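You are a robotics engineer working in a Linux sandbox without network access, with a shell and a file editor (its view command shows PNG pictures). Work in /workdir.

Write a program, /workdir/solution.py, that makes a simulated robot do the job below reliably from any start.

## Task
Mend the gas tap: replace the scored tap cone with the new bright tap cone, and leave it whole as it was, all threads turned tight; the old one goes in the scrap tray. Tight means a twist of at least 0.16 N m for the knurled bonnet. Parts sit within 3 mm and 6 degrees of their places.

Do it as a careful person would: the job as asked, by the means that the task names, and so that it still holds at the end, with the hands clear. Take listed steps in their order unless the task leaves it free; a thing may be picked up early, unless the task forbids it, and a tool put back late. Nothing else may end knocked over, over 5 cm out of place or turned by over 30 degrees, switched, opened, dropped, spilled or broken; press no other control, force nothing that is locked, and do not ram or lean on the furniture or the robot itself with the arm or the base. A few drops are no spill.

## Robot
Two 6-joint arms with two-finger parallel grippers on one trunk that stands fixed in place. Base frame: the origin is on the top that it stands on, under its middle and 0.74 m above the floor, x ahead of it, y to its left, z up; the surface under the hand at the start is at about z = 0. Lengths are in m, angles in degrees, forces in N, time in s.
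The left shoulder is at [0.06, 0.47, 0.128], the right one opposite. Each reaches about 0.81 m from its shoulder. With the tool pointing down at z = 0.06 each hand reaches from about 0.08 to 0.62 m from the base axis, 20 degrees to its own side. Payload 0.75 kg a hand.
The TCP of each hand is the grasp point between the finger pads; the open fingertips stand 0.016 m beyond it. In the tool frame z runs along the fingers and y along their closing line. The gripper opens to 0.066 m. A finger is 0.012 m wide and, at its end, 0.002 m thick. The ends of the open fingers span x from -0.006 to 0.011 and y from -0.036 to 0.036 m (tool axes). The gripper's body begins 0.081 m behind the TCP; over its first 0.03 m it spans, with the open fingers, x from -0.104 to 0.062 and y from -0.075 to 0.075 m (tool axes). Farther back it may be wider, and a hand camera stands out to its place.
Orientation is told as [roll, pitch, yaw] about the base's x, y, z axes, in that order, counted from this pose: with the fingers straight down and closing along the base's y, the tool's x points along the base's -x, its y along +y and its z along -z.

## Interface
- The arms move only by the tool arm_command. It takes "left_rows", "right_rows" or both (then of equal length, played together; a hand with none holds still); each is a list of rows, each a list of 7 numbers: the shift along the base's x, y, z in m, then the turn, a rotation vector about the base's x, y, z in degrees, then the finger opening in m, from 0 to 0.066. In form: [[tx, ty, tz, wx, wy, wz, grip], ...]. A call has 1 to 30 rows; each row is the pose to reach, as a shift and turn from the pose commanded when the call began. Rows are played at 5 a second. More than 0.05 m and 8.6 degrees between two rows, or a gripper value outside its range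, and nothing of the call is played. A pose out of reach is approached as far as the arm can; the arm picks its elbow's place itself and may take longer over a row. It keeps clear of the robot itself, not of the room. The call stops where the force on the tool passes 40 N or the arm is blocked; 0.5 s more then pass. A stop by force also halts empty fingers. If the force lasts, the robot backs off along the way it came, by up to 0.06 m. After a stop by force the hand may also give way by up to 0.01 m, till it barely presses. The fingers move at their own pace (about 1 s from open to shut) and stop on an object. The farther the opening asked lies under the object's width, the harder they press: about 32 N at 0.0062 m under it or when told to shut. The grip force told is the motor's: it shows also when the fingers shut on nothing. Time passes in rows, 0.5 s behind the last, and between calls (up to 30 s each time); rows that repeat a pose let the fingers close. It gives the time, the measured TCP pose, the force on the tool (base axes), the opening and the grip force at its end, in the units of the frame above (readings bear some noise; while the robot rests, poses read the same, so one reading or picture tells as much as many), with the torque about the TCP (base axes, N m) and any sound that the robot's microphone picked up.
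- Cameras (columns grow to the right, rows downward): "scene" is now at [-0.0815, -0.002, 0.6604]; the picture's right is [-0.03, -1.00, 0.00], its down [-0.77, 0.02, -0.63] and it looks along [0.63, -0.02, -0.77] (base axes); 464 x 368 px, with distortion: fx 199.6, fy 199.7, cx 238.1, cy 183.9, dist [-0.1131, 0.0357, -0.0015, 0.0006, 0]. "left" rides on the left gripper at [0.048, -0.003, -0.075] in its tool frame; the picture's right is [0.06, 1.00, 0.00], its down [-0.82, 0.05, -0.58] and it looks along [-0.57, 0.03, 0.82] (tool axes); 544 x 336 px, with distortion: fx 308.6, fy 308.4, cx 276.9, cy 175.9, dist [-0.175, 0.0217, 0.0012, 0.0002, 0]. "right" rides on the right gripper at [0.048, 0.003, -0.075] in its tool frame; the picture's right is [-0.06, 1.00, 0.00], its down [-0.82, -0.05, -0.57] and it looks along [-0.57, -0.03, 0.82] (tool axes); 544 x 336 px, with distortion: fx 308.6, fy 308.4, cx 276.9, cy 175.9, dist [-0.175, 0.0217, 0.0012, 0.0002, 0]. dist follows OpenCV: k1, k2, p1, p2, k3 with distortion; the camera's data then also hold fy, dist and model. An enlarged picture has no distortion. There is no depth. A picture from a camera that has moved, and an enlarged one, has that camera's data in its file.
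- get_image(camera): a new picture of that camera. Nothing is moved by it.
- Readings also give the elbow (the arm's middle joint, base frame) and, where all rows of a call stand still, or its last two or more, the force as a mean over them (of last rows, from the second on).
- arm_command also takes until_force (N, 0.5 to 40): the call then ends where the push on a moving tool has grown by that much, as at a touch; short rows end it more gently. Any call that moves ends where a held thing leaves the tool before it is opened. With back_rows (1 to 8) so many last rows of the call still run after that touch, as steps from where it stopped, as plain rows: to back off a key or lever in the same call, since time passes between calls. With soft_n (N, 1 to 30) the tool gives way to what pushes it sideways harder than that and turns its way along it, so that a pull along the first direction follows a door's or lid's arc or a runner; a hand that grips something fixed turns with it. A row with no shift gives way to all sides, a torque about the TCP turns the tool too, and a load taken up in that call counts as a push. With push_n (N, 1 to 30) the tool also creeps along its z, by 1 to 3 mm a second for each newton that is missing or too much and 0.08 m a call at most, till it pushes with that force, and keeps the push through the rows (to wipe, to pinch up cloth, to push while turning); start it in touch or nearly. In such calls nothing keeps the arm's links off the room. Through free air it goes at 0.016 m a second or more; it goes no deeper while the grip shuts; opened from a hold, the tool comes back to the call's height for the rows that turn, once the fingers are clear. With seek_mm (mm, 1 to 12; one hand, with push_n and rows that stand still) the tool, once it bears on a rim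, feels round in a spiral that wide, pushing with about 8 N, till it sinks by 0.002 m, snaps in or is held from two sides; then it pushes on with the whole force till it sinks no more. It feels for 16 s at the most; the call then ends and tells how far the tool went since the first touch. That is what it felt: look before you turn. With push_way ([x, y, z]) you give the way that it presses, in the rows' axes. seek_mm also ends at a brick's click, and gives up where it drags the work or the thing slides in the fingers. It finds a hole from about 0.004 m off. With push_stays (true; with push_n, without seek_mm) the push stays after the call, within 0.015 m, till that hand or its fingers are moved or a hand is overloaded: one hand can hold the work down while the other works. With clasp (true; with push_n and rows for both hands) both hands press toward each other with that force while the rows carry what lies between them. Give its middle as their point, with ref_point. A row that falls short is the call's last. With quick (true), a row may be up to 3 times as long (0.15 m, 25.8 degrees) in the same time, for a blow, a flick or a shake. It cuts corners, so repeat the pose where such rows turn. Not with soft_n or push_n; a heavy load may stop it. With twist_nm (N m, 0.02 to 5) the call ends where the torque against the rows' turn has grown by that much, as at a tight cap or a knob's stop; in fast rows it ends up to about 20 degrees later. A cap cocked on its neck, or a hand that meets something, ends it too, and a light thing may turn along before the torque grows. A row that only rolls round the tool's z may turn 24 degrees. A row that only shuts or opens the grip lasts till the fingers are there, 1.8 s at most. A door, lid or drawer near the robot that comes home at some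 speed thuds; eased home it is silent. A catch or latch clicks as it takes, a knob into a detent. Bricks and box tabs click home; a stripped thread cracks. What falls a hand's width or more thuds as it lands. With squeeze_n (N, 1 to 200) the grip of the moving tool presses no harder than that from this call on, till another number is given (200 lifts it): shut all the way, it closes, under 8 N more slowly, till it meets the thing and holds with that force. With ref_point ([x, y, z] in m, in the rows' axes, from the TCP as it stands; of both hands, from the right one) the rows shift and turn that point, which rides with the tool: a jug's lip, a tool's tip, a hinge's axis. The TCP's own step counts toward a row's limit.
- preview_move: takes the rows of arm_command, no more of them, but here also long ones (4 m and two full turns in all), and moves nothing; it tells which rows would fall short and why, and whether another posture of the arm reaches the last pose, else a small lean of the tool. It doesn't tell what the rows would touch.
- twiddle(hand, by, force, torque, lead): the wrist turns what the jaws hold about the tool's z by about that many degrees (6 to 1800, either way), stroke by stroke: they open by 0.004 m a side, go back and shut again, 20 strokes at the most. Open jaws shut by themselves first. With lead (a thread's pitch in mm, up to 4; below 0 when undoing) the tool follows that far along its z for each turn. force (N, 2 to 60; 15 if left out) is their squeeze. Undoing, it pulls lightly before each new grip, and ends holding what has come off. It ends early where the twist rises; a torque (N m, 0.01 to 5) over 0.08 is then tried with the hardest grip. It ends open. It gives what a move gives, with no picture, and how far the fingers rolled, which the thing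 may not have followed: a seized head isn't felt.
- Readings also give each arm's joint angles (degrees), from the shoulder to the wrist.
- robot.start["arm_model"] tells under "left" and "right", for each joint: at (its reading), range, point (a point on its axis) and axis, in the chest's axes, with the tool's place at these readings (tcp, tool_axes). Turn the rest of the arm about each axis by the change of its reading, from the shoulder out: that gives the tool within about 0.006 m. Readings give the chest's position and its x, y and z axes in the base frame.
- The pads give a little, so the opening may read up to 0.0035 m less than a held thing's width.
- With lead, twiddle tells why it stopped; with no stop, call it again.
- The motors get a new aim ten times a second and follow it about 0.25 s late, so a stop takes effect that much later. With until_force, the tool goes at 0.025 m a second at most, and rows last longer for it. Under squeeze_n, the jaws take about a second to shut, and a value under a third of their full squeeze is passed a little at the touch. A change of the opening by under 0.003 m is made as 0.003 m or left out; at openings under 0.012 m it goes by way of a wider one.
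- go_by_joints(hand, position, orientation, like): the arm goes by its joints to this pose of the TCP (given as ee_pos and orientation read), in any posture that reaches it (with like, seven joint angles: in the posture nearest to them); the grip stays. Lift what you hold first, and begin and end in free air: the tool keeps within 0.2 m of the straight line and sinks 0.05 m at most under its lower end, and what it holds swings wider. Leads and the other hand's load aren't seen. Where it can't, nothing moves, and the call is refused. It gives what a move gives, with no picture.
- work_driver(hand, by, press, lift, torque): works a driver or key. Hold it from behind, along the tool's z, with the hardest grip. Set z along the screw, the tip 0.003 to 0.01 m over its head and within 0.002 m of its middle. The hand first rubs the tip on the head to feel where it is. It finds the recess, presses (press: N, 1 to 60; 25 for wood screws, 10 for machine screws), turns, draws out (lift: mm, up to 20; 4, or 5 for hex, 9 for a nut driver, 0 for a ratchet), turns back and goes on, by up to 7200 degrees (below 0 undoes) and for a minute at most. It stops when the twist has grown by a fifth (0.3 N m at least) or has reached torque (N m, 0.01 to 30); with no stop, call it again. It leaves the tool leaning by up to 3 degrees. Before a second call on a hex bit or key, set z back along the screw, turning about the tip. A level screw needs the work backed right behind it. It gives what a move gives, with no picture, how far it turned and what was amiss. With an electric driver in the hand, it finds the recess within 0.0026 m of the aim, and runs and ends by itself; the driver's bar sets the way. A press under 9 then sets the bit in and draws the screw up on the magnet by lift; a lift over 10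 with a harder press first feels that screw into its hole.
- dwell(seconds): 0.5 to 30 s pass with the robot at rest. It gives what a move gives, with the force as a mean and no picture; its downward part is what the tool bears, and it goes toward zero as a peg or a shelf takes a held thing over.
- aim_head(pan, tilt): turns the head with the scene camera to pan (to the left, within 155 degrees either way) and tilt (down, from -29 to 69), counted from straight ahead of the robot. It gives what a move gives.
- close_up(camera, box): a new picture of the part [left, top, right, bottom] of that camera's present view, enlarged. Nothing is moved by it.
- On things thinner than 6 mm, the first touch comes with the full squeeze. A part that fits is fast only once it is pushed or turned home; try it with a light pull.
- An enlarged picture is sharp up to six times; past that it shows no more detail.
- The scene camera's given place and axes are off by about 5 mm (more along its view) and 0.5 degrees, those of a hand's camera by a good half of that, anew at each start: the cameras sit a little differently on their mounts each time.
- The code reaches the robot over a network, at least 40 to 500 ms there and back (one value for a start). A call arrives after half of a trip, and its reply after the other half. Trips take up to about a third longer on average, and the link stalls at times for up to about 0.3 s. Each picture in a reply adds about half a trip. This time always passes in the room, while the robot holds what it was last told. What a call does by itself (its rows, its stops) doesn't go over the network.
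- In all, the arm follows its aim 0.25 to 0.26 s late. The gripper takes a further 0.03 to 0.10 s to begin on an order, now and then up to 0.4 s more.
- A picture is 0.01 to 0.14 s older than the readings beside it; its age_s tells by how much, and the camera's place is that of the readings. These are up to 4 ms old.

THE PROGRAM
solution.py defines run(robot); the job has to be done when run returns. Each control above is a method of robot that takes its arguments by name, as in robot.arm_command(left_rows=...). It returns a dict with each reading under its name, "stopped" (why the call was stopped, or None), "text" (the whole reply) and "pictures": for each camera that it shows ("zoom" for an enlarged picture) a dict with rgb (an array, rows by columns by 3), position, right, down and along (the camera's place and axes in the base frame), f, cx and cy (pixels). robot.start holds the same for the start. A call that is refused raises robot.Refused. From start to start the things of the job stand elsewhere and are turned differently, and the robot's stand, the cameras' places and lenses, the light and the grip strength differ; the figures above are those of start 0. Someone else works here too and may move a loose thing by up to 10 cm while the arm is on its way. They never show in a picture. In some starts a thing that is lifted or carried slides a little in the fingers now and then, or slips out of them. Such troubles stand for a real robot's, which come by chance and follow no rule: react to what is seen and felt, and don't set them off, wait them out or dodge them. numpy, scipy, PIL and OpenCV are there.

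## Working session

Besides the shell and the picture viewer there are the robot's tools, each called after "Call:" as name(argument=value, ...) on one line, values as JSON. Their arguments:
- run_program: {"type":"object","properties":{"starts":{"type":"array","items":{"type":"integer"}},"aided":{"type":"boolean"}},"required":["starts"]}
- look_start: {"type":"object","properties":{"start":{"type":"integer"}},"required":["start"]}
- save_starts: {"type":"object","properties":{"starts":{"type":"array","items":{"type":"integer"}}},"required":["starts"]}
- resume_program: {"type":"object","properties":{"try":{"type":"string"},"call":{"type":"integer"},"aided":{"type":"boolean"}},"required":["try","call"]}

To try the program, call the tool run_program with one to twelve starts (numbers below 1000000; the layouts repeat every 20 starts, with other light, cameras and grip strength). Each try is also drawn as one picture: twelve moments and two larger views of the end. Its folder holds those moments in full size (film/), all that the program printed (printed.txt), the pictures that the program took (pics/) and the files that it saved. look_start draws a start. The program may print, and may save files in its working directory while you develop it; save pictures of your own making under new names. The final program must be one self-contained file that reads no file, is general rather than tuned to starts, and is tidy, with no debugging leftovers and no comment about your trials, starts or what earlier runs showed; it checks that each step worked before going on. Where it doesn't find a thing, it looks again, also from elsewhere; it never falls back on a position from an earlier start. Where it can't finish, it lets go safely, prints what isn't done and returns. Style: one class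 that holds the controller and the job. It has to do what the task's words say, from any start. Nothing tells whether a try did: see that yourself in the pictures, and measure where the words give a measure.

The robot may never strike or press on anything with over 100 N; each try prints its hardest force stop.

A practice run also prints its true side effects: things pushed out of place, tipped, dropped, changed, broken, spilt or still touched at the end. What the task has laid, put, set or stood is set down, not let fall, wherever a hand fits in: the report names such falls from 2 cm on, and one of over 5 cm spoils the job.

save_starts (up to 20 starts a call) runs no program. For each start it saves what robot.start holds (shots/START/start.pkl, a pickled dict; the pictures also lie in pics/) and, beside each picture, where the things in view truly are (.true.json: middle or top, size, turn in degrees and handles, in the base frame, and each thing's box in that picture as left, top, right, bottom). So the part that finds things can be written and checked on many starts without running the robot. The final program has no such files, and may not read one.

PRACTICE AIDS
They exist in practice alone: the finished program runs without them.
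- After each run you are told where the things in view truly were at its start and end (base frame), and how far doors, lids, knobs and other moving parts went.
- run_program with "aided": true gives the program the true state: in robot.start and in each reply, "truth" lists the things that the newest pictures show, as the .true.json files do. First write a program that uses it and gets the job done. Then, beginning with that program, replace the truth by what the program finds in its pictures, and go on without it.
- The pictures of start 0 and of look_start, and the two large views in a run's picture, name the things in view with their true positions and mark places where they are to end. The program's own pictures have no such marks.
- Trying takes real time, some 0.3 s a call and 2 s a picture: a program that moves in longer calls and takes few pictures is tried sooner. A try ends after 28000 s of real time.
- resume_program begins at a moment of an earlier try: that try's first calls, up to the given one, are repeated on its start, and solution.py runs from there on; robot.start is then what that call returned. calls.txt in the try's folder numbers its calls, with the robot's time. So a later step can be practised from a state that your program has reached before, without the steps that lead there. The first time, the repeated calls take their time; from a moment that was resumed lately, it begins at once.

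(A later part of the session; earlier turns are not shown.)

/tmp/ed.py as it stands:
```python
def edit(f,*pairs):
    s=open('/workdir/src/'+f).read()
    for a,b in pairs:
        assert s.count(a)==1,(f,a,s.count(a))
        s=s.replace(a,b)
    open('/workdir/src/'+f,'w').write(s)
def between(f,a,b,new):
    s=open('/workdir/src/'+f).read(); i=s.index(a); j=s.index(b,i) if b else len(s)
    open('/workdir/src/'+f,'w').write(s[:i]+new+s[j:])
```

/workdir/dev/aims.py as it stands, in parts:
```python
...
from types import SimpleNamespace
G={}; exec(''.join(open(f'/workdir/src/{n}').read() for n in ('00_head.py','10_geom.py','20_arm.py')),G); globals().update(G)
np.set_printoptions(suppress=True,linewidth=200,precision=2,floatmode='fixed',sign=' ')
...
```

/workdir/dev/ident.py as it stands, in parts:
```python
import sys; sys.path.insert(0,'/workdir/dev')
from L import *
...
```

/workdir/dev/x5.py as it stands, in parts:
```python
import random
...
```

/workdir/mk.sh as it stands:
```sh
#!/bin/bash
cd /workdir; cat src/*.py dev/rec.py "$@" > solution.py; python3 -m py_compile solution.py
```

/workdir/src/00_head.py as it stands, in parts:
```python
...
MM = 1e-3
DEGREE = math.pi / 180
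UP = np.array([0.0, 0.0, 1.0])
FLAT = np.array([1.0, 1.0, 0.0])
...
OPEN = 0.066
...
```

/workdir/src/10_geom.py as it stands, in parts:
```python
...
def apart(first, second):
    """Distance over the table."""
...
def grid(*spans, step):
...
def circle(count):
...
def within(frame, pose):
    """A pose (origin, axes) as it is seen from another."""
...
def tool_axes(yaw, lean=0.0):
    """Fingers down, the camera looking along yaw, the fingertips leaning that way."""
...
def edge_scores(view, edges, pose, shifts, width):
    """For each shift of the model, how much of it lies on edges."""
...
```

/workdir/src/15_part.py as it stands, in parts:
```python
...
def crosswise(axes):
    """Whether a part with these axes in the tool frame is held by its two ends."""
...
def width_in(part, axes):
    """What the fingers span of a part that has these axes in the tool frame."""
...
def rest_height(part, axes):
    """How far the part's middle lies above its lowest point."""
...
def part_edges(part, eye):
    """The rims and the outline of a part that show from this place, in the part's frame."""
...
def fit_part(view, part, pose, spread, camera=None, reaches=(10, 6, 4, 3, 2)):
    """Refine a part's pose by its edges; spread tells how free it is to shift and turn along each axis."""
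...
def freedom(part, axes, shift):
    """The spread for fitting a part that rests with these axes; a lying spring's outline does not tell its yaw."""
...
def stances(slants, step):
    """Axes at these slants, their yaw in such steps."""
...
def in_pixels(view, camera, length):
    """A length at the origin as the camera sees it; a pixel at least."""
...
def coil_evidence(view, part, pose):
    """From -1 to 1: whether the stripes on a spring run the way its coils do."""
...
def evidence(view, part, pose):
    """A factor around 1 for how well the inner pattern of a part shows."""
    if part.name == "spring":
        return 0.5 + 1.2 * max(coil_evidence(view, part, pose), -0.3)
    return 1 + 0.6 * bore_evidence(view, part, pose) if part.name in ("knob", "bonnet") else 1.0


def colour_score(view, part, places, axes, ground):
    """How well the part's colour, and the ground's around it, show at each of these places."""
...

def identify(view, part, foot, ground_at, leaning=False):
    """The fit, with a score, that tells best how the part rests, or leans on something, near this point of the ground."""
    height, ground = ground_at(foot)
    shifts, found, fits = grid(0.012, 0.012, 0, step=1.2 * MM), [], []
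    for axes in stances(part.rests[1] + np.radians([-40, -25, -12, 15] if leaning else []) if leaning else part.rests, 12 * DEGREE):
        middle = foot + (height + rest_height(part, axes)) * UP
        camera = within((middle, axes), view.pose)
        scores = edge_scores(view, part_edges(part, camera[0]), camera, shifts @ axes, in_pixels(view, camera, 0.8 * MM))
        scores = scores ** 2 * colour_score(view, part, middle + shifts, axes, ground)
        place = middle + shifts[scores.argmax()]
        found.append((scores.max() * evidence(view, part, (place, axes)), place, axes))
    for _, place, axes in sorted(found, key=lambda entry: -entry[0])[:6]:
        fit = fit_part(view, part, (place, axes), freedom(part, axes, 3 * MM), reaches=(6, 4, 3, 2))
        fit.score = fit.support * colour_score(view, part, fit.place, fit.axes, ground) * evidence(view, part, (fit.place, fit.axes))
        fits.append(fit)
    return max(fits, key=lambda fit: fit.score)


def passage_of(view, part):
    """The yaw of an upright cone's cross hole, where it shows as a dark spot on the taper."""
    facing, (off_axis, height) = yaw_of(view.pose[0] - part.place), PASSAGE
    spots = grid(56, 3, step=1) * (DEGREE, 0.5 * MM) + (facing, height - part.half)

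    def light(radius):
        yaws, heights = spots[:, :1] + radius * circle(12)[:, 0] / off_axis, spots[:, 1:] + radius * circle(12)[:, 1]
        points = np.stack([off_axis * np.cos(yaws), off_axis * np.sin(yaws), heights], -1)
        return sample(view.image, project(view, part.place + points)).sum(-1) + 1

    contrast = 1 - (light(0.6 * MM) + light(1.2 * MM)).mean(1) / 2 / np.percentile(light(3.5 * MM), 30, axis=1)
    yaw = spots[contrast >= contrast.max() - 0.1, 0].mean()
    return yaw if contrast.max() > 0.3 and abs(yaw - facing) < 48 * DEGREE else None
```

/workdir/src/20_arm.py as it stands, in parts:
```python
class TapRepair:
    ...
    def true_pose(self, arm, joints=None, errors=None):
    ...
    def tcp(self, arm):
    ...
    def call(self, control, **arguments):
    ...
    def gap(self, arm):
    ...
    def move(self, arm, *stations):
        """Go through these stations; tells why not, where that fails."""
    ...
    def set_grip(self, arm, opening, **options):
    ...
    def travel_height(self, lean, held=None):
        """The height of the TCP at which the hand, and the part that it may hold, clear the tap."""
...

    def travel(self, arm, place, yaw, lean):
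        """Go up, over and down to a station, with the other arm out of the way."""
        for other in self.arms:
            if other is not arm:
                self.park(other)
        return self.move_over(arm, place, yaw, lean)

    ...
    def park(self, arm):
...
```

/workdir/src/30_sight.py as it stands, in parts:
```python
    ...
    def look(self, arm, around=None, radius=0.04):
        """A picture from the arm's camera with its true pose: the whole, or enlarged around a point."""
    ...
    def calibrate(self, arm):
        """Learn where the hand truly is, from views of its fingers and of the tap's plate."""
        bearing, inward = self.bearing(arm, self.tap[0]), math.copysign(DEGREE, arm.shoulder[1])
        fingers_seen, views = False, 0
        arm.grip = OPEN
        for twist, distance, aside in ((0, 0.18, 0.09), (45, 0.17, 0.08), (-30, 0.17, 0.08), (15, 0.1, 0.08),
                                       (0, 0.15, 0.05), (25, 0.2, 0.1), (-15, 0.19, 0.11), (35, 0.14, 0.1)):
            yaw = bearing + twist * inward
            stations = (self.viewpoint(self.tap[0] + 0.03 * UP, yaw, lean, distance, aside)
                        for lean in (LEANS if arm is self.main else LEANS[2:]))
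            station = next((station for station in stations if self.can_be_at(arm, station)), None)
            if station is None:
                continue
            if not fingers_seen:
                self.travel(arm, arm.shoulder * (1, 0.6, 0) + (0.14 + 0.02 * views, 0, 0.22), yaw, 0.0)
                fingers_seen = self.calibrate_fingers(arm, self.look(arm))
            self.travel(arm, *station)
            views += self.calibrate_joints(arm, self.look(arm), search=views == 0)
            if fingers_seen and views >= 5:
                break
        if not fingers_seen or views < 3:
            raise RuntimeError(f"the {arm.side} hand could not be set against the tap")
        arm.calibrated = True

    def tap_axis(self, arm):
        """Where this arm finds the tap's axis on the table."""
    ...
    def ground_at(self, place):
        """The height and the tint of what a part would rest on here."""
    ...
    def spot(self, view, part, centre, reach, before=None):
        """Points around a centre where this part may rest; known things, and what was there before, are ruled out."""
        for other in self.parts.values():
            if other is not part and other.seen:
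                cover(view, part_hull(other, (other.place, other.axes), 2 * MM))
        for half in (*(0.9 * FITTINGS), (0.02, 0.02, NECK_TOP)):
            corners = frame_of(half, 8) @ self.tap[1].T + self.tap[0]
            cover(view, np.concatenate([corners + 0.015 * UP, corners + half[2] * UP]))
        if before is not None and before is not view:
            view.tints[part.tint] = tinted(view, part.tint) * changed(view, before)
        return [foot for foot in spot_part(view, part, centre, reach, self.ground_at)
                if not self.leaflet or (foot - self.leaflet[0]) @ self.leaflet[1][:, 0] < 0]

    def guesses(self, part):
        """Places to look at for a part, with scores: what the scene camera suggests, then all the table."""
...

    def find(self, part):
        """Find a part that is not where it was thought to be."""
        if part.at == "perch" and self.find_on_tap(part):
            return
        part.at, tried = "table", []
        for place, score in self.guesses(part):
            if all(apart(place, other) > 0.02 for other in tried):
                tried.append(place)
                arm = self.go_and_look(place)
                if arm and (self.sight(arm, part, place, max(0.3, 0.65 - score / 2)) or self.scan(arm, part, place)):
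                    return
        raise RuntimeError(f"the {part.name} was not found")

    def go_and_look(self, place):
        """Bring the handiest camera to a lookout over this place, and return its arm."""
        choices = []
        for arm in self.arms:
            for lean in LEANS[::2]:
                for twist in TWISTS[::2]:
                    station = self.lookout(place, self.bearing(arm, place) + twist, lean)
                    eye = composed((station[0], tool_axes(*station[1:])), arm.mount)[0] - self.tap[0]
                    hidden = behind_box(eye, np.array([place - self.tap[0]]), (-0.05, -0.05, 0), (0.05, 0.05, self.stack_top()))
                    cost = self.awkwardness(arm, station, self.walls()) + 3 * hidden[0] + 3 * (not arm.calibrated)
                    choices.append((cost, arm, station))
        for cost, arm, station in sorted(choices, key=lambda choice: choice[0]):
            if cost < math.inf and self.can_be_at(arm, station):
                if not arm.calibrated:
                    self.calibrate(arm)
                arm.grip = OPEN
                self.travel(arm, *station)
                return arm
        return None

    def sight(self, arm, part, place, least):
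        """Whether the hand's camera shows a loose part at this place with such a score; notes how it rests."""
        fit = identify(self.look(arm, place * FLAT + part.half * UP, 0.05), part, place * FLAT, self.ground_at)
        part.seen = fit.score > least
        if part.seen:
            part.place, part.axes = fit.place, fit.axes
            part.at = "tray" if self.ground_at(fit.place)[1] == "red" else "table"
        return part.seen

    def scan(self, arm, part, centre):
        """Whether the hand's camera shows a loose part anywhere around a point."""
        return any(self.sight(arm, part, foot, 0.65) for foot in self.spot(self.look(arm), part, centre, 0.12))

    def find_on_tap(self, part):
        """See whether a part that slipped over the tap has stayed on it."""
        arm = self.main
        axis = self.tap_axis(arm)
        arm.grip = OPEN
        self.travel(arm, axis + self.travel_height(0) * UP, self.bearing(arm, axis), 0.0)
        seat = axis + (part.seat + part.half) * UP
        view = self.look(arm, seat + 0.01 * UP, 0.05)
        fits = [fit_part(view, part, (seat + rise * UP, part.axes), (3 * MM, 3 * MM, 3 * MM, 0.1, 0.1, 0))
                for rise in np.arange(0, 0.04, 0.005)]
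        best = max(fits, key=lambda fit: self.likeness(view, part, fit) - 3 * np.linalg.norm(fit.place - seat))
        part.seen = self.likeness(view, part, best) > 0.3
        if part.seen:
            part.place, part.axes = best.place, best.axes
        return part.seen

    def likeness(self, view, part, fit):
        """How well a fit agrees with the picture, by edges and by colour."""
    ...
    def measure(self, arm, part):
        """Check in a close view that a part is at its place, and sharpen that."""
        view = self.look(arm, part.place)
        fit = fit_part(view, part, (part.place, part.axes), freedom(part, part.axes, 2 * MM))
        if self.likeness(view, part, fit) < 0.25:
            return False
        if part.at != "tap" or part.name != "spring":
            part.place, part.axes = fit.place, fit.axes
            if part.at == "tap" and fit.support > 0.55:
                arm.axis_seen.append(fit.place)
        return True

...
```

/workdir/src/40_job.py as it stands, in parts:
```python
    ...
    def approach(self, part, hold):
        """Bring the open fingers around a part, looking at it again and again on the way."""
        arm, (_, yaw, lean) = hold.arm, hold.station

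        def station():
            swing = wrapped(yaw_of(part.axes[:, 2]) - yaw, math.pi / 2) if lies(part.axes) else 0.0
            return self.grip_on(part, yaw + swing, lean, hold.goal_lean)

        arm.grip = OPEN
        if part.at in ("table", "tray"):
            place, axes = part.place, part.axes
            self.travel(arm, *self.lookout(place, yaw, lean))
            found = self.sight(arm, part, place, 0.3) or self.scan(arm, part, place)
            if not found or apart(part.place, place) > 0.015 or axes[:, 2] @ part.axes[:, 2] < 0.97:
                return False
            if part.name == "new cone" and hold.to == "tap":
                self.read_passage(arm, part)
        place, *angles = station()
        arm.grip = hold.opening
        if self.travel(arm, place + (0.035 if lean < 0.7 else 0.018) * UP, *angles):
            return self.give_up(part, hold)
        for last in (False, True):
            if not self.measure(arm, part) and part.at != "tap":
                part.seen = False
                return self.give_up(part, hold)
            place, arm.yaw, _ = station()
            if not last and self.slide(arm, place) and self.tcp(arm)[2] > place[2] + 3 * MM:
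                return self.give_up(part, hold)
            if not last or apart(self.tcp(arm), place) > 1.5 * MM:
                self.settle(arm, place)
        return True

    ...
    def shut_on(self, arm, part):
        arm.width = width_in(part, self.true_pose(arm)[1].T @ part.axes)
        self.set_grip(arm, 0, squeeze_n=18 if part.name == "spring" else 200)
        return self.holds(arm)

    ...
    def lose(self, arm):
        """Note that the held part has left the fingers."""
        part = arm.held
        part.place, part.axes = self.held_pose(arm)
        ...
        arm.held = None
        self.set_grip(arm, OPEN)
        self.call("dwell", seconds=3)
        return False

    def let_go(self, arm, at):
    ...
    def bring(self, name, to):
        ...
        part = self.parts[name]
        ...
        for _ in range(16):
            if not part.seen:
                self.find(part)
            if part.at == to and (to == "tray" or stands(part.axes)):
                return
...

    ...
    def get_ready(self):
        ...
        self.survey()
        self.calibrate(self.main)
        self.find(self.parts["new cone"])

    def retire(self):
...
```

```bash
cd /workdir && mkdir -p old/v4 && cp src/* old/v4/ && cat > /tmp/e1.py <<'E'
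import sys; sys.path.insert(0,'/workdir/dev')
from ed import edit, between
between('15_part.py','def identify(','def passage_of(','''def best_fit(view, part, foot, slants, height, ground):
    """The fit, with a score, that tells best how the part rests at one of these slants near a point of the ground."""
    shifts, found, fits = grid(0.012, 0.012, 0, step=1.2 * MM), [], []
    for axes in stances(slants, 12 * DEGREE):
        middle = foot + (height + rest_height(part, axes)) * UP
        camera = within((middle, axes), view.pose)
        scores = edge_scores(view, part_edges(part, camera[0]), camera, shifts @ axes, in_pixels(view, camera, 0.8 * MM))
        scores = scores ** 2 * colour_score(view, part, middle + shifts, axes, ground)
        place = middle + shifts[scores.argmax()]
        found.append((scores.max() * evidence(view, part, (place, axes)), place, axes))
    for _, place, axes in sorted(found, key=lambda entry: -entry[0])[:6]:
        fit = fit_part(view, part, (place, axes), freedom(part, axes, 3 * MM), reaches=(6, 4, 3, 2))
        fit.score = fit.support * colour_score(view, part, fit.place, fit.axes, ground) * evidence(view, part, (fit.place, fit.axes))
        fits.append(fit)
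    return max(fits, key=lambda fit: fit.score)


def identify(view, part, foot, ground_at):
    """The best fit of a loose part near a point; beside a step in the ground, it may also lean on that."""
    fit = best_fit(view, part, foot, part.rests, *ground_at(foot))
    if fit.score > 0.55 or part.name == "spring" or len({ground_at(point) for point in foot + 0.025 * circle(8)}) == 1:
        return fit
    leaning = best_fit(view, part, foot, part.rests[1] + np.radians([-40, -25, -12, 15]), *ground_at(foot))
    leaning.score *= 0.85
    return leaning if leaning.score > fit.score else fit


''')
edit('15_part.py',('return 0.5 + 1.2 * max(coil_evidence(view, part, pose), -0.3)','return 0.65 + 1.55 * max(coil_evidence(view, part, pose), -0.3)'))
edit('20_arm.py',('''    def travel(self, arm, place, yaw, lean):''','''    def open_clear(self, arm, opening=OPEN):
        """Have the fingers take this opening with the next move, but first bring them up clear of everything."""
        now, height = self.tcp(arm), self.travel_height(arm.lean)
        if now[2] < height - 0.01 and opening != arm.grip:
            self.move(arm, (np.r_[now[:2], height], arm.yaw, arm.lean))
        arm.grip = opening

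    def travel(self, arm, place, yaw, lean):'''))
edit('30_sight.py',
('''        fingers_seen, views = False, 0
        arm.grip = OPEN
''','''        fingers_seen, views = False, 0
        self.open_clear(arm)
'''),
('''                arm.grip = OPEN
                self.travel(arm, *station)
''','''                self.open_clear(arm)
                self.travel(arm, *station)
'''),
('''        axis = self.tap_axis(arm)
        arm.grip = OPEN
''','''        axis = self.tap_axis(arm)
        self.open_clear(arm)
'''))
between('30_sight.py','    def find(self, part):','    def go_and_look(','''    def find(self, part):
        """Find a part that is not where it was thought to be; the second round takes a poorer likeness."""
        perched = part.at == "perch" and len(part.failed) < 2
        for least in (0.5, 0.3):
            tried = []
            for place, score in self.guesses(part):
                if perched and score < 0.35:
                    if self.find_on_tap(part):
                        return
                    perched, part.at = False, "table"
                if all(apart(place, other) > 0.02 for other in tried):
                    tried.append(place)
                    arm = self.go_and_look(place)
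                    if arm and (self.sight(arm, part, place, max(0.3, least - score / 3)) or self.scan(arm, part, place, least)):
                        return
        raise RuntimeError(f"the {part.name} was not found")

    def take_stock(self):
        """See whether a fall has disturbed the parts that stand on the table."""
        for part in self.parts.values():
            if part.seen and part.at == "table":
                arm = self.go_and_look(part.place)
                if arm:
                    self.sight(arm, part, part.place, 0.4)

''')
between('30_sight.py','    def sight(self','    def find_on_tap(','''    def sight(self, arm, part, place, least):
        """Whether the hand's camera shows a loose part at this place, and no other lost one; notes how it rests."""
        view = self.look(arm, place * FLAT + part.half * UP, 0.05)
        fit = identify(view, part, place * FLAT, self.ground_at)
        part.seen = fit.score > least and all(
            identify(view, other, place * FLAT, self.ground_at).score < fit.score
            for other in self.parts.values() if other is not part and not other.seen)
        if part.seen:
            part.place, part.axes = fit.place, fit.axes
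            part.at = "tray" if self.ground_at(fit.place)[1] == "red" else "table"
        return part.seen

    def scan(self, arm, part, centre, least):
        """Whether the hand's camera shows a loose part anywhere around a point."""
        return any(self.sight(arm, part, foot, least) for foot in self.spot(self.look(arm), part, centre, 0.12))

''')
edit('30_sight.py',
('part.seen = self.likeness(view, part, best) > 0.3','part.seen = self.likeness(view, part, best) * evidence(view, part, (best.place, best.axes)) > 0.42'),
('''        fit = fit_part(view, part, (part.place, part.axes), freedom(part, part.axes, 2 * MM))
        if self.likeness(view, part, fit) < 0.25:
            return False
''','''        for shift in [np.zeros(3), *(4 * MM * circle(6))]:
            fit = fit_part(view, part, (part.place + shift, part.axes), freedom(part, part.axes, 2 * MM))
            if self.likeness(view, part, fit) > (0.45 if shift.any() else 0.25):
                break
        else:
            return False
'''))
edit('40_job.py',
('''        arm.grip = OPEN
        if part.at in ("table", "tray"):
            place, axes = part.place, part.axes
''','''        if part.at in ("table", "tray"):
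            place, axes = part.place, part.axes
            self.open_clear(arm)
'''),
('''self.scan(arm, part, place)
            if not found or apart(part.place, place) > 0.015 or axes[:, 2] @ part.axes[:, 2] < 0.97:
''','''self.scan(arm, part, place, 0.5)
            alike = axes[:, 2] @ part.axes[:, 2]
            if crosswise(tool_axes(yaw, lean).T @ axes):  # seen from the side, its ends are not told apart
                alike = abs(alike)
            if not found or apart(part.place, place) > 0.015 or alike < 0.97:
'''),
('''        arm.grip = hold.opening
''','''        self.open_clear(arm, hold.opening)
'''),
('''if not last or apart(self.tcp(arm), place) > 1.5 * MM:''','''if not last or np.linalg.norm((self.tcp(arm) - place) * (1, 1, 0.6)) > 1.5 * MM:'''),
('''        arm.width = width_in(part, self.true_pose(arm)[1].T @ part.axes)
        self.set_grip(arm, 0, squeeze_n=18 if part.name == "spring" else 200)
''','''        axes = self.true_pose(arm)[1].T @ part.axes
        arm.width = width_in(part, axes)
        self.set_grip(arm, 0, squeeze_n=18 if part.name == "spring" else 200)
        if crosswise(axes) and 0.6 * arm.width < self.gap(arm) < arm.width:  # a fingertip may reach into a bore
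            arm.width = self.gap(arm) + 1.2 * MM
'''),
('''        self.call("dwell", seconds=3)
''','''        self.call("dwell", seconds=3)
        self.take_stock()
'''),
('''            if not part.seen:
                self.find(part)
''','''            for other in self.parts.values():
                if not other.seen:
                    self.find(other)
'''),
('''        self.calibrate(self.main)
        self.find(self.parts["new cone"])
''','''        self.calibrate(self.main)
        self.find(self.parts["new cone"])
'''),
('''            self.set_grip(arm, OPEN)
            self.park(arm)
''','''            self.open_clear(arm)
            self.park(arm)
'''))
E
python3 /tmp/e1.py && cat dev/ident.py | head -70
```

```text
import sys; sys.path.insert(0,'/workdir/dev')
from L import *
from multiprocessing import Pool
import time
cv2.setNumThreads(1)
o=dict(a.split('=') for a in sys.argv[1:] if '=' in a); names=o.get('names','').replace('_',' ').split(',')
def ground_for(folder,v):
    job=TapRepair.__new__(TapRepair); job.tap=v.tap; job.tray=None
    t=v.truth.get('scrap tray')
    try: job.tray=pickle.loads(sorted(pickle.load(open(folder+'/states.pkl','rb')).items())[0][1])[0]['tray']
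    except Exception: pass
    if not isinstance(job.tray,tuple): job.tray=None
    return job.ground_at
def one(folder):
    out=[]; last=None
    for v in views(folder,lambda v:hasattr(v,'gap') and v.cam=='zoom' and hasattr(v,'part') and v.stack[-1] in('sight','drop') and (names==[''] or v.part.name in names)):
        part=newpart(v.part.name); t=v.truth.get(NAMES[part.name]); g=ground_for(folder,v)
        e,a=v.pose; r=a@np.r_[(v.size/2-v.centre)/v.focal,1]; foot=(e+r*(part.half-e[2])/r[2])*FLAT
        true=None if t is None else np.array(t['centre'])-v.true_tap+v.tap[0]
        there=true is not None and apart(true,foot)<0.014
        if there and t['tilt']<5 and o.get('up','1')=='0': continue
        if not there and (true is not None and apart(true,foot)<0.04 or v.call%int(o.get('thin',1))): continue
        t0=time.time(); f=identify(v,part,foot,g); lean=False
        if f.score<float(o.get('lean',0)):
            h=identify(v,part,foot,g,True)
            if h.score*0.85>f.score: f=h; f.score*=.85; lean=True
        s=slant_of(f.axes)/DEGREE; ok=None
        if there:
            ds=min(abs(s-t['tilt']),abs(180-s-t['tilt']) if part.name=='spring' else 999)
            dy=abs(wrapped(yaw_of(f.axes[:,2])+math.pi/2-t['yaw']*DEGREE,math.pi))/DEGREE if abs(t['tilt']-90)<4 else 0
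            ok=ds<14 and dy<14 and apart(true,f.place)<0.011
        pts=project(v,f.edges[::2,0],f.pose) if hasattr(f,'edges') else np.zeros((0,2))
        c=project(v,foot+part.half*UP+.035*circle(8)@v.pose[1].T)
        im=crop(v,np.concatenate([c,np.clip(pts,c.min(0),c.max(0))]),size=200,pad=0,text='%s\nt%s/%d %.2f%s'%(v.tag,t and t['tilt'],s,f.score,' L'*lean))
        out.append(SimpleNamespace(name=part.name,there=there,ok=ok,score=f.score,ev=evidence(v,part,(f.place,f.axes)),tag=v.tag,tilt=t and t['tilt'],im=im,t=time.time()-t0))
    return out
if __name__=='__main__':
    R=sum(Pool(2).map(one,[f for p in sys.argv[1:] if '=' not in p for f in sorted(glob.glob('/workdir/runs/'+p))],1),[]); ims=[]
    for n in PARTS:
        T=sorted([r for r in R if r.name==n and r.there],key=lambda r:r.score); F=sorted([r for r in R if r.name==n and not r.there],key=lambda r:-r.score)
        if not T+F: continue
        d=lambda r:'%.2f/%.1f(%s t%s)'%(r.score,r.ev,r.tag,r.tilt)
        print(n,'true',len(T),'median %.2f'%np.median([r.score for r in T] or [0]),'low',*map(d,T[:4])); print('   wrong',*[d(r) for r in T if not r.ok][:8]); print('   false',len(F),*map(d,F[:4]))
        ims+=[r.im for r in T if not r.ok or r.score<.5 or (o.get('all') and r.tilt>5)]+[r.im for r in F[:3] if r.score>.4]
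    print('time',np.mean([r.t for r in R]))
    if ims: sheet(ims[:48],8)
```

```bash
cd /workdir && ./mk.sh dev/x5.py && python3 -m pyflakes solution.py 2>/dev/null | head
```

```text
(no output)
```

Call:
run_program(starts=[0,1,2,3,4,5,6,7,8,9,10,13], aided=true)

```text
start 0: the program ran to its end; ended at 1192 s after 858 calls; force stops 0; side effects: none; picture: runs/034_start0/film.png
truly, at the start (base frame, m): bright tap cone middle [0.42, 0.033, 0.024], turned -86.0 degrees; knurled bonnet middle [0.33, 0.05, 0.079], turned -90.0 degrees; tap knob middle [0.33, 0.05, 0.127], turned -90.0 degrees; scrap tray top [0.313, -0.21, 0.006], turned -57.0 degrees; scrap tray middle [0.313, -0.21, 0.018], turned -57.0 degrees; leaflet middle [0.564, 0.106, 0.133], turned -92.0 degrees
truly, at the end (base frame, m): knurled bonnet middle [0.33, 0.05, 0.079], turned -97.0 degrees; tap knob middle [0.33, 0.05, 0.127], turned 2.0 degrees; scored tap cone middle [0.318, -0.207, 0.03], turned -106.0 degrees; scrap tray top [0.313, -0.21, 0.006], turned -57.0 degrees; scrap tray middle [0.313, -0.21, 0.018], turned -57.0 degrees
The tap is mended.
done 1192.0

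start 1: the program ran to its end; ended at 170 s after 141 calls; force stops 0; side effects: none; picture: runs/034_start1/film.png
truly, at the start (base frame, m): bright tap cone middle [0.51, -0.07, 0.024], turned -59.0 degrees; knurled bonnet middle [0.38, -0.1, 0.079], turned -90.0 degrees; tap knob middle [0.38, -0.1, 0.127], turned -90.0 degrees; scrap tray top [0.401, -0.329, 0.006], turned -80.0 degrees; scrap tray middle [0.401, -0.329, 0.018], turned -80.0 degrees; leaflet middle [0.663, -0.11, 0.133], turned -87.0 degrees
truly, at the end (base frame, m): bright tap cone middle [0.51, -0.07, 0.024], turned -59.0 degrees; tap spindle middle [0.38, -0.1, 0.106], turned -90.0 degrees; knurled bonnet middle [0.38, -0.1, 0.079], turned -90.0 degrees; tap knob middle [0.044, -0.048, 0.018], turned -26.0 degrees; scrap tray top [0.401, -0.329, 0.006], turned -80.0 degrees; scrap tray middle [0.401, -0.329, 0.018], turned -80.0 degrees
Stopped: no hand can get at the knob. Not done: pull off the knob; unscrew the bonnet; take out the spindle; take out the spring; put the scored cone in the scrap tray; put in the new cone; put back the spring; put back the spindle; screw the bonnet tight; press the knob home.
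done 170.4

start 2: the program ran to its end; ended at 257 s after 178 calls; force stops 0; side effects: tap knob on the floor; picture: runs/034_start2/film.png
truly, at the start (base frame, m): bright tap cone middle [0.312, 0.092, 0.024], turned 94.0 degrees; knurled bonnet middle [0.28, -0.05, 0.079], turned -90.0 degrees; tap knob middle [0.28, -0.05, 0.127], turned -90.0 degrees; scrap tray top [0.317, -0.316, 0.006], turned -85.0 degrees; scrap tray middle [0.317, -0.316, 0.018], turned -85.0 degrees; leaflet middle [0.536, -0.022, 0.133], turned -82.0 degrees
truly, at the end (base frame, m): bright tap cone middle [0.312, 0.092, 0.024], turned 94.0 degrees; tap spindle middle [0.28, -0.05, 0.106], turned -90.0 degrees; knurled bonnet middle [0.28, -0.05, 0.079], turned -90.0 degrees; scrap tray top [0.317, -0.316, 0.006], turned -85.0 degrees; scrap tray middle [0.317, -0.316, 0.018], turned -85.0 degrees
Stopped: no hand can get at the knob. Not done: pull off the knob; unscrew the bonnet; take out the spindle; take out the spring; put the scored cone in the scrap tray; put in the new cone; put back the spring; put back the spindle; screw the bonnet tight; press the knob home.
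done 257.0

start 3: the program ran to its end; ended at 1049 s after 806 calls; force stops 0; side effects: none; picture: runs/034_start3/film.png
truly, at the start (base frame, m): bright tap cone middle [0.373, 0.054, 0.024], turned 85.0 degrees; knurled bonnet middle [0.38, -0.05, 0.079], turned -90.0 degrees; tap knob middle [0.38, -0.05, 0.127], turned -90.0 degrees; scrap tray top [0.288, -0.277, 0.006], turned -57.0 degrees; scrap tray middle [0.288, -0.277, 0.018], turned -57.0 degrees; leaflet middle [0.576, -0.103, 0.133], turned -88.0 degrees
truly, at the end (base frame, m): bright tap cone middle [0.38, -0.05, 0.068], turned 96.0 degrees; tap spindle middle [0.38, -0.05, 0.106], turned -81.0 degrees; knurled bonnet middle [0.38, -0.05, 0.079], turned 79.0 degrees; tap knob middle [0.38, -0.05, 0.127], turned -60.0 degrees; scored tap cone middle [0.29, -0.274, 0.03], turned -102.0 degrees; scrap tray top [0.288, -0.277, 0.006], turned -57.0 degrees; scrap tray middle [0.288, -0.277, 0.018], turned -57.0 degrees
The tap is mended.
done 1049.2

start 4: the program ran to its end; ended at 998 s after 920 calls; force stops 0; side effects: none; picture: runs/034_start4/film.png
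truly, at the start (base frame, m): bright tap cone middle [0.366, 0.054, 0.024], turned 105.0 degrees; tap spindle middle [0.38, -0.05, 0.106], turned -90.0 degrees; knurled bonnet middle [0.38, -0.05, 0.079], turned -90.0 degrees; tap knob middle [0.38, -0.05, 0.127], turned -90.0 degrees; scrap tray top [0.392, -0.272, 0.006], turned -106.0 degrees; scrap tray middle [0.392, -0.272, 0.018], turned -106.0 degrees; leaflet middle [0.631, -0.125, 0.133], turned -102.0 degrees
truly, at the end (base frame, m): bright tap cone middle [0.38, -0.05, 0.068], turned -93.0 degrees; knurled bonnet middle [0.38, -0.05, 0.079], turned 98.0 degrees; tap knob middle [0.38, -0.05, 0.127], turned 167.0 degrees; scored tap cone middle [0.389, -0.281, 0.03], turned -124.0 degrees; scrap tray top [0.392, -0.272, 0.006], turned -106.0 degrees; scrap tray middle [0.392, -0.272, 0.018], turned -106.0 degrees
The tap is mended.
done 997.7

start 5: the program ran to its end; ended at 1091 s after 734 calls; force stops 0; side effects: none; picture: runs/034_start5/film.png
truly, at the start (base frame, m): bright tap cone middle [0.153, 0.115, 0.024], turned -49.0 degrees; knurled bonnet middle [0.28, 0.05, 0.079], turned -90.0 degrees; tap knob middle [0.28, 0.05, 0.127], turned -90.0 degrees; scrap tray top [0.368, -0.211, 0.006], turned -90.0 degrees; leaflet middle [0.46, 0.15, 0.133], turned -94.0 degrees; scrap tray middle [0.368, -0.211, 0.018], turned -90.0 degrees
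truly, at the end (base frame, m): bright tap cone middle [0.153, 0.115, 0.024], turned -49.0 degrees; tap spring middle [0.281, 0.05, 0.077], turned -90.0 degrees; tap spindle middle [0.28, 0.05, 0.106], turned -89.0 degrees; knurled bonnet middle [0.1, 0.311, 0.02], turned -92.0 degrees; tap knob middle [0.215, 0.198, 0.011], turned -87.0 degrees; scored tap cone middle [0.28, 0.05, 0.068], turned -90.0 degrees; scrap tray top [0.368, -0.211, 0.006], turned -90.0 degrees; scrap tray middle [0.368, -0.211, 0.018], turned -90.0 degrees; leaflet middle [0.46, 0.15, 0.133], turned -94.0 degrees
Stopped: the bonnet could not be brought to the table. Not done: unscrew the bonnet; take out the spindle; take out the spring; put the scored cone in the scrap tray; put in the new cone; put back the spring; put back the spindle; screw the bonnet tight; press the knob home.
done 1090.5

start 6: the program ran to its end; ended at 1204 s after 1079 calls; force stops 0; side effects: none; picture: runs/034_start6/film.png
truly, at the start (base frame, m): bright tap cone middle [0.386, 0.105, 0.024], turned 70.0 degrees; knurled bonnet middle [0.28, 0.05, 0.079], turned -90.0 degrees; tap knob middle [0.28, 0.05, 0.127], turned -90.0 degrees; scrap tray top [0.15, -0.174, 0.006], turned -99.0 degrees; leaflet middle [0.547, -0.077, 0.133], turned -96.0 degrees; scrap tray middle [0.15, -0.174, 0.018], turned -99.0 degrees
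truly, at the end (base frame, m): bright tap cone middle [0.28, 0.05, 0.068], turned 25.0 degrees; tap spring middle [0.28, 0.049, 0.077], turned -98.0 degrees; knurled bonnet middle [0.28, 0.05, 0.079], turned 87.0 degrees; tap knob middle [0.28, 0.05, 0.127], turned -131.0 degrees; scored tap cone middle [0.152, -0.178, 0.017], turned -110.0 degrees; scrap tray top [0.15, -0.174, 0.006], turned -99.0 degrees; scrap tray middle [0.15, -0.174, 0.018], turned -99.0 degrees
The tap is mended.
done 1203.9

start 7: the program ran to its end; ended at 920 s after 696 calls; force stops 0; side effects: none; picture: runs/034_start7/film.png
truly, at the start (base frame, m): bright tap cone middle [0.237, 0.211, 0.024], turned 154.0 degrees; knurled bonnet middle [0.33, 0.1, 0.079], turned -90.0 degrees; tap knob middle [0.33, 0.1, 0.127], turned -90.0 degrees; scrap tray top [0.2, -0.01, 0.006], turned -74.0 degrees; leaflet middle [0.542, 0.187, 0.133], turned -106.0 degrees; scrap tray middle [0.2, -0.01, 0.018], turned -74.0 degrees
truly, at the end (base frame, m): knurled bonnet middle [0.33, 0.1, 0.079], turned 106.0 degrees; tap knob middle [0.33, 0.101, 0.127], turned -90.0 degrees; scored tap cone middle [0.2, -0.012, 0.03], turned -110.0 degrees; scrap tray top [0.2, -0.01, 0.006], turned -74.0 degrees; leaflet middle [0.542, 0.187, 0.133], turned -106.0 degrees; scrap tray middle [0.2, -0.01, 0.018], turned -74.0 degrees
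The tap is mended.
done 919.4

start 8: the program ran to its end; ended at 703 s after 697 calls; force stops 0; side effects: none; picture: runs/034_start8/film.png
truly, at the start (base frame, m): bright tap cone middle [0.444, 0.187, 0.024], turned 90.0 degrees; knurled bonnet middle [0.38, 0.05, 0.079], turned -90.0 degrees; tap knob middle [0.38, 0.05, 0.127], turned -90.0 degrees; scrap tray top [0.246, -0.146, 0.006], turned -117.0 degrees; scrap tray middle [0.246, -0.146, 0.018], turned -117.0 degrees; leaflet middle [0.632, 0.149, 0.133], turned -90.0 degrees
truly, at the end (base frame, m): knurled bonnet middle [0.38, 0.05, 0.079], turned 83.0 degrees; tap knob middle [0.38, 0.049, 0.127], turned -152.0 degrees; scored tap cone middle [0.245, -0.147, 0.03], turned -110.0 degrees; scrap tray top [0.246, -0.147, 0.006], turned -117.0 degrees; scrap tray middle [0.246, -0.147, 0.018], turned -117.0 degrees
The tap is mended.
done 702.5

start 9: the program ran to its end; ended at 1320 s after 998 calls; force stops 0; side effects: none; picture: runs/034_start9/film.png
truly, at the start (base frame, m): bright tap cone middle [0.212, 0.16, 0.024], turned 60.0 degrees; knurled bonnet middle [0.33, 0.0, 0.079], turned -90.0 degrees; tap knob middle [0.33, 0.0, 0.127], turned -90.0 degrees; scrap tray top [0.316, -0.194, 0.006], turned -97.0 degrees; scrap tray middle [0.316, -0.194, 0.018], turned -97.0 degrees; leaflet middle [0.605, 0.013, 0.133], turned -92.0 degrees
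truly, at the end (base frame, m): tap spindle middle [0.33, 0.0, 0.106], turned -91.0 degrees; knurled bonnet middle [0.33, 0.0, 0.079], turned -29.0 degrees; tap knob middle [0.33, 0.0, 0.127], turned -61.0 degrees; scored tap cone middle [0.318, -0.194, 0.03], turned -103.0 degrees; scrap tray top [0.316, -0.194, 0.006], turned -97.0 degrees; scrap tray middle [0.316, -0.194, 0.018], turned -97.0 degrees
The tap is mended.
done 1319.7

start 10: the program ran to its end; ended at 779 s after 585 calls; force stops 0; side effects: none; picture: runs/034_start10/film.png
truly, at the start (base frame, m): bright tap cone middle [0.235, 0.088, 0.024], turned -87.0 degrees; knurled bonnet middle [0.33, 0.0, 0.079], turned -90.0 degrees; tap knob middle [0.33, 0.0, 0.127], turned -90.0 degrees; scrap tray top [0.303, -0.182, 0.006], turned -104.0 degrees; scrap tray middle [0.303, -0.182, 0.018], turned -104.0 degrees; leaflet middle [0.587, 0.095, 0.133], turned -75.0 degrees
truly, at the end (base frame, m): bright tap cone middle [0.235, 0.088, 0.024], turned -87.0 degrees; tap spring middle [0.28, 0.29, 0.007], turned -62.0 degrees; tap spindle middle [0.149, 0.14, 0.023], turned -103.0 degrees; knurled bonnet middle [0.249, 0.192, 0.019], turned -145.0 degrees; tap knob middle [0.181, 0.001, 0.011], turned -104.0 degrees; scored tap cone middle [0.292, -0.089, 0.012], turned 158.0 degrees; scrap tray top [0.299, -0.202, 0.006], turned -102.0 degrees; scrap tray middle [0.299, -0.202, 0.018], turned -102.0 degrees
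Stopped: no hand can get at the old cone. Not done: put the scored cone in the scrap tray; put in the new cone; put back the spring; put back the spindle; screw the bonnet tight; press the knob home.
done 779.3

start 13: the program ran to its end; ended at 406 s after 320 calls; force stops 0; side effects: none; picture: runs/034_start13/film.png
truly, at the start (base frame, m): bright tap cone middle [0.246, 0.016, 0.024], turned -70.0 degrees; knurled bonnet middle [0.38, -0.1, 0.079], turned -90.0 degrees; tap knob middle [0.38, -0.1, 0.127], turned -90.0 degrees; scrap tray top [0.261, -0.305, 0.006], turned -124.0 degrees; scrap tray middle [0.261, -0.305, 0.018], turned -124.0 degrees; leaflet middle [0.617, -0.195, 0.133], turned -73.0 degrees
truly, at the end (base frame, m): bright tap cone middle [0.246, 0.016, 0.024], turned -70.0 degrees; tap spring middle [0.381, -0.1, 0.077], turned -89.0 degrees; tap spindle middle [0.31, -0.141, 0.009], turned -22.0 degrees; knurled bonnet middle [0.178, -0.219, 0.019], turned 146.0 degrees; tap knob middle [0.236, -0.131, 0.011], turned -61.0 degrees; scored tap cone middle [0.38, -0.1, 0.068], turned -90.0 degrees; scrap tray top [0.261, -0.305, 0.006], turned -124.0 degrees; scrap tray middle [0.261, -0.305, 0.018], turned -124.0 degrees
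Stopped: the bonnet could not be set down. Not done: unscrew the bonnet; take out the spindle; take out the spring; put the scored cone in the scrap tray; put in the new cone; put back the spring; put back the spindle; screw the bonnet tight; press the knob home.
done 405.9
```

```bash
cd /workdir; for r in runs/034_start*; do echo == $r; grep -E "DROP|lose|give_up|  find\[" $r/log.txt | sed 's/^ *//' | cut -c1-110 | head -14; done
```

```text
== runs/034_start0
DROP knob from (233.0,140.4,168.1)
lose[54] l -> False
find[58] knob -> None | truth-est (0.6,1.3,-0.0) tilt 0/0 yaw -99.0/-0
DROP spring from (267.1,82.3,123.2)
lose[445] l -> False
find[453] spring -> None | truth-est (0.0,0.6,0.8) tilt 0/0 yaw -112.0/-0
give_up[466] spring hold left c3.7 yaw-17 lean0>0 open45 tap s0 -> False
find[474] spring -> None | truth-est (0.8,2.2,1.0) tilt 0/0 yaw -112.0/-0
DROP bonnet from (274.2,35.3,171.5)
lose[591] l -> False
find[595] bonnet -> None | truth-est (1.5,-0.6,0.2) tilt 90/90 yaw 112.0/23
== runs/034_start1
DROP knob from (334.8,-72.9,165.4)
lose[61] r -> False
find[65] knob -> None | truth-est (0.3,-0.9,-1.1) tilt 85/87 yaw -26.0/61
give_up[138] knob hold right c10.0 yaw151 lean60>0 open50 table s87 -> False
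== runs/034_start10
DROP bonnet from (266.7,147.1,178.8)
lose[156] l -> False
find[162] bonnet -> None | truth-est (0.6,-1.0,-0.2) tilt 180/180 yaw 10.0/-180
DROP old cone from (328.4,-30.6,129.4)
lose[402] r -> False
find[415] old cone -> None | truth-est (-2.1,1.7,1.5) tilt 79/84 yaw 158.0/55
== runs/034_start13
== runs/034_start2
DROP knob from (252.7,-67.5,167.6)
lose[55] r -> False
find[59] knob -> None | truth-est (-1538.1,1237.3,-740.7) tilt 85/87 yaw -36.0/-90
== runs/034_start3
DROP knob from (288.2,-102.3,172.5)
lose[55] r -> False
find[59] knob -> None | truth-est (1.3,0.5,0.1) tilt 0/0 yaw -91.0/0
DROP spring from (108.5,-194.9,28.8)
DROP spindle from (190.4,-128.6,49.1)
give_up[686] knob hold right c2.2 yaw178 lean0>0 open64 tap s0 -> False
find[692] knob -> None | truth-est (0.4,0.2,-0.2) tilt 0/0 yaw -91.0/-0
DROP knob from (267.7,-69.5,164.2)
lose[725] r -> False
find[727] knob -> None | truth-est (0.4,-0.6,-0.2) tilt 0/0 yaw -95.0/-0
== runs/034_start4
DROP knob from (285.7,-71.3,167.0)
lose[52] r -> False
find[56] knob -> None | truth-est (0.2,0.5,0.5) tilt 0/0 yaw -93.0/0
give_up[225] spring hold right c0.0 yaw54 lean0>0 open45 table s0 -> False
DROP new cone from (357.4,-4.0,132.3)
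lose[365] r -> False
find[375] new cone -> None | truth-est (-0.3,-0.6,1.2) tilt 84/84 yaw 74.0/158
DROP knob from (308.7,-66.0,163.1)
lose[740] r -> False
find[742] knob -> None | truth-est (0.0,-0.1,0.5) tilt 180/180 yaw -64.0/-180
== runs/034_start5
DROP bonnet from (254.2,74.0,165.1)
lose[160] l -> False
find[166] bonnet -> None | truth-est (4.3,1.8,0.6) tilt 90/90 yaw -92.0/-2
give_up[242] bonnet hold left c2.8 yaw-182 lean-40>50 open66 table s0 -> False
give_up[310] bonnet hold left c2.9 yaw-2 lean48>-42 open66 table s0 -> False
give_up[367] bonnet hold left c4.8 yaw-182 lean-40>50 open66 table s0 -> False
give_up[386] bonnet hold left c4.9 yaw-2 lean48>-42 open66 table s0 -> False
give_up[436] bonnet hold left c6.8 yaw-179 lean-40>50 open66 table s0 -> False
give_up[503] bonnet hold left c6.9 yaw-2 lean48>-42 open66 table s0 -> False
give_up[557] bonnet hold left c8.8 yaw-180 lean-40>50 open66 table s0 -> False
give_up[576] bonnet hold left c8.9 yaw-2 lean48>-42 open66 table s0 -> False
give_up[604] bonnet hold left c10.8 yaw-180 lean-40>50 open66 table s0 -> False
give_up[623] bonnet hold left c10.9 yaw-2 lean48>-42 open66 table s0 -> False
give_up[655] bonnet hold left c12.8 yaw-182 lean-40>50 open66 table s0 -> False
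== runs/034_start6
DROP spring from (302.6,87.2,131.0)
lose[255] l -> False
find[265] spring -> None | truth-est (0.7,-3.2,-0.4) tilt 90/90 yaw 129.0/36
DROP old cone from (273.0,26.4,129.8)
lose[423] r -> False
find[436] old cone -> None | truth-est (0.2,1.2,1.6) tilt 83/84 yaw -67.0/-156
DROP new cone from (356.2,89.3,129.6)
lose[536] l -> False
find[546] new cone -> None | truth-est (0.0,-2.0,-0.2) tilt 84/84 yaw 114.0/36
lose[644] l -> False
find[654] new cone -> None | truth-est (0.6,0.1,-0.6) tilt 84/84 yaw -165.0/-61
== runs/034_start7
DROP spring from (240.6,280.3,134.3)
lose[257] l -> False
find[267] spring -> None | truth-est (0.4,0.4,0.9) tilt 0/0 yaw -81.0/-0
== runs/034_start8
== runs/034_start9
DROP bonnet from (279.2,184.9,169.9)
lose[152] l -> False
find[158] bonnet -> None | truth-est (-1.6,0.4,1.6) tilt 90/90 yaw -120.0/147
find[218] bonnet -> None | truth-est (-2.4,-1.0,-0.1) tilt 90/90 yaw 134.0/44
lose[251] l -> False
find[257] bonnet -> None | truth-est (-4.4,-3.4,-0.9) tilt 90/90 yaw 34.0/-59
DROP bonnet from (272.1,224.0,167.4)
lose[698] l -> False
find[703] bonnet -> None | truth-est (-1.7,-0.5,-0.2) tilt 90/90 yaw 64.0/-26
DROP knob from (220.6,37.9,163.5)
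lose[904] l -> False
find[906] knob -> None | truth-est (-0.4,-0.3,-0.0) tilt 0/0 yaw -99.0/-0
```

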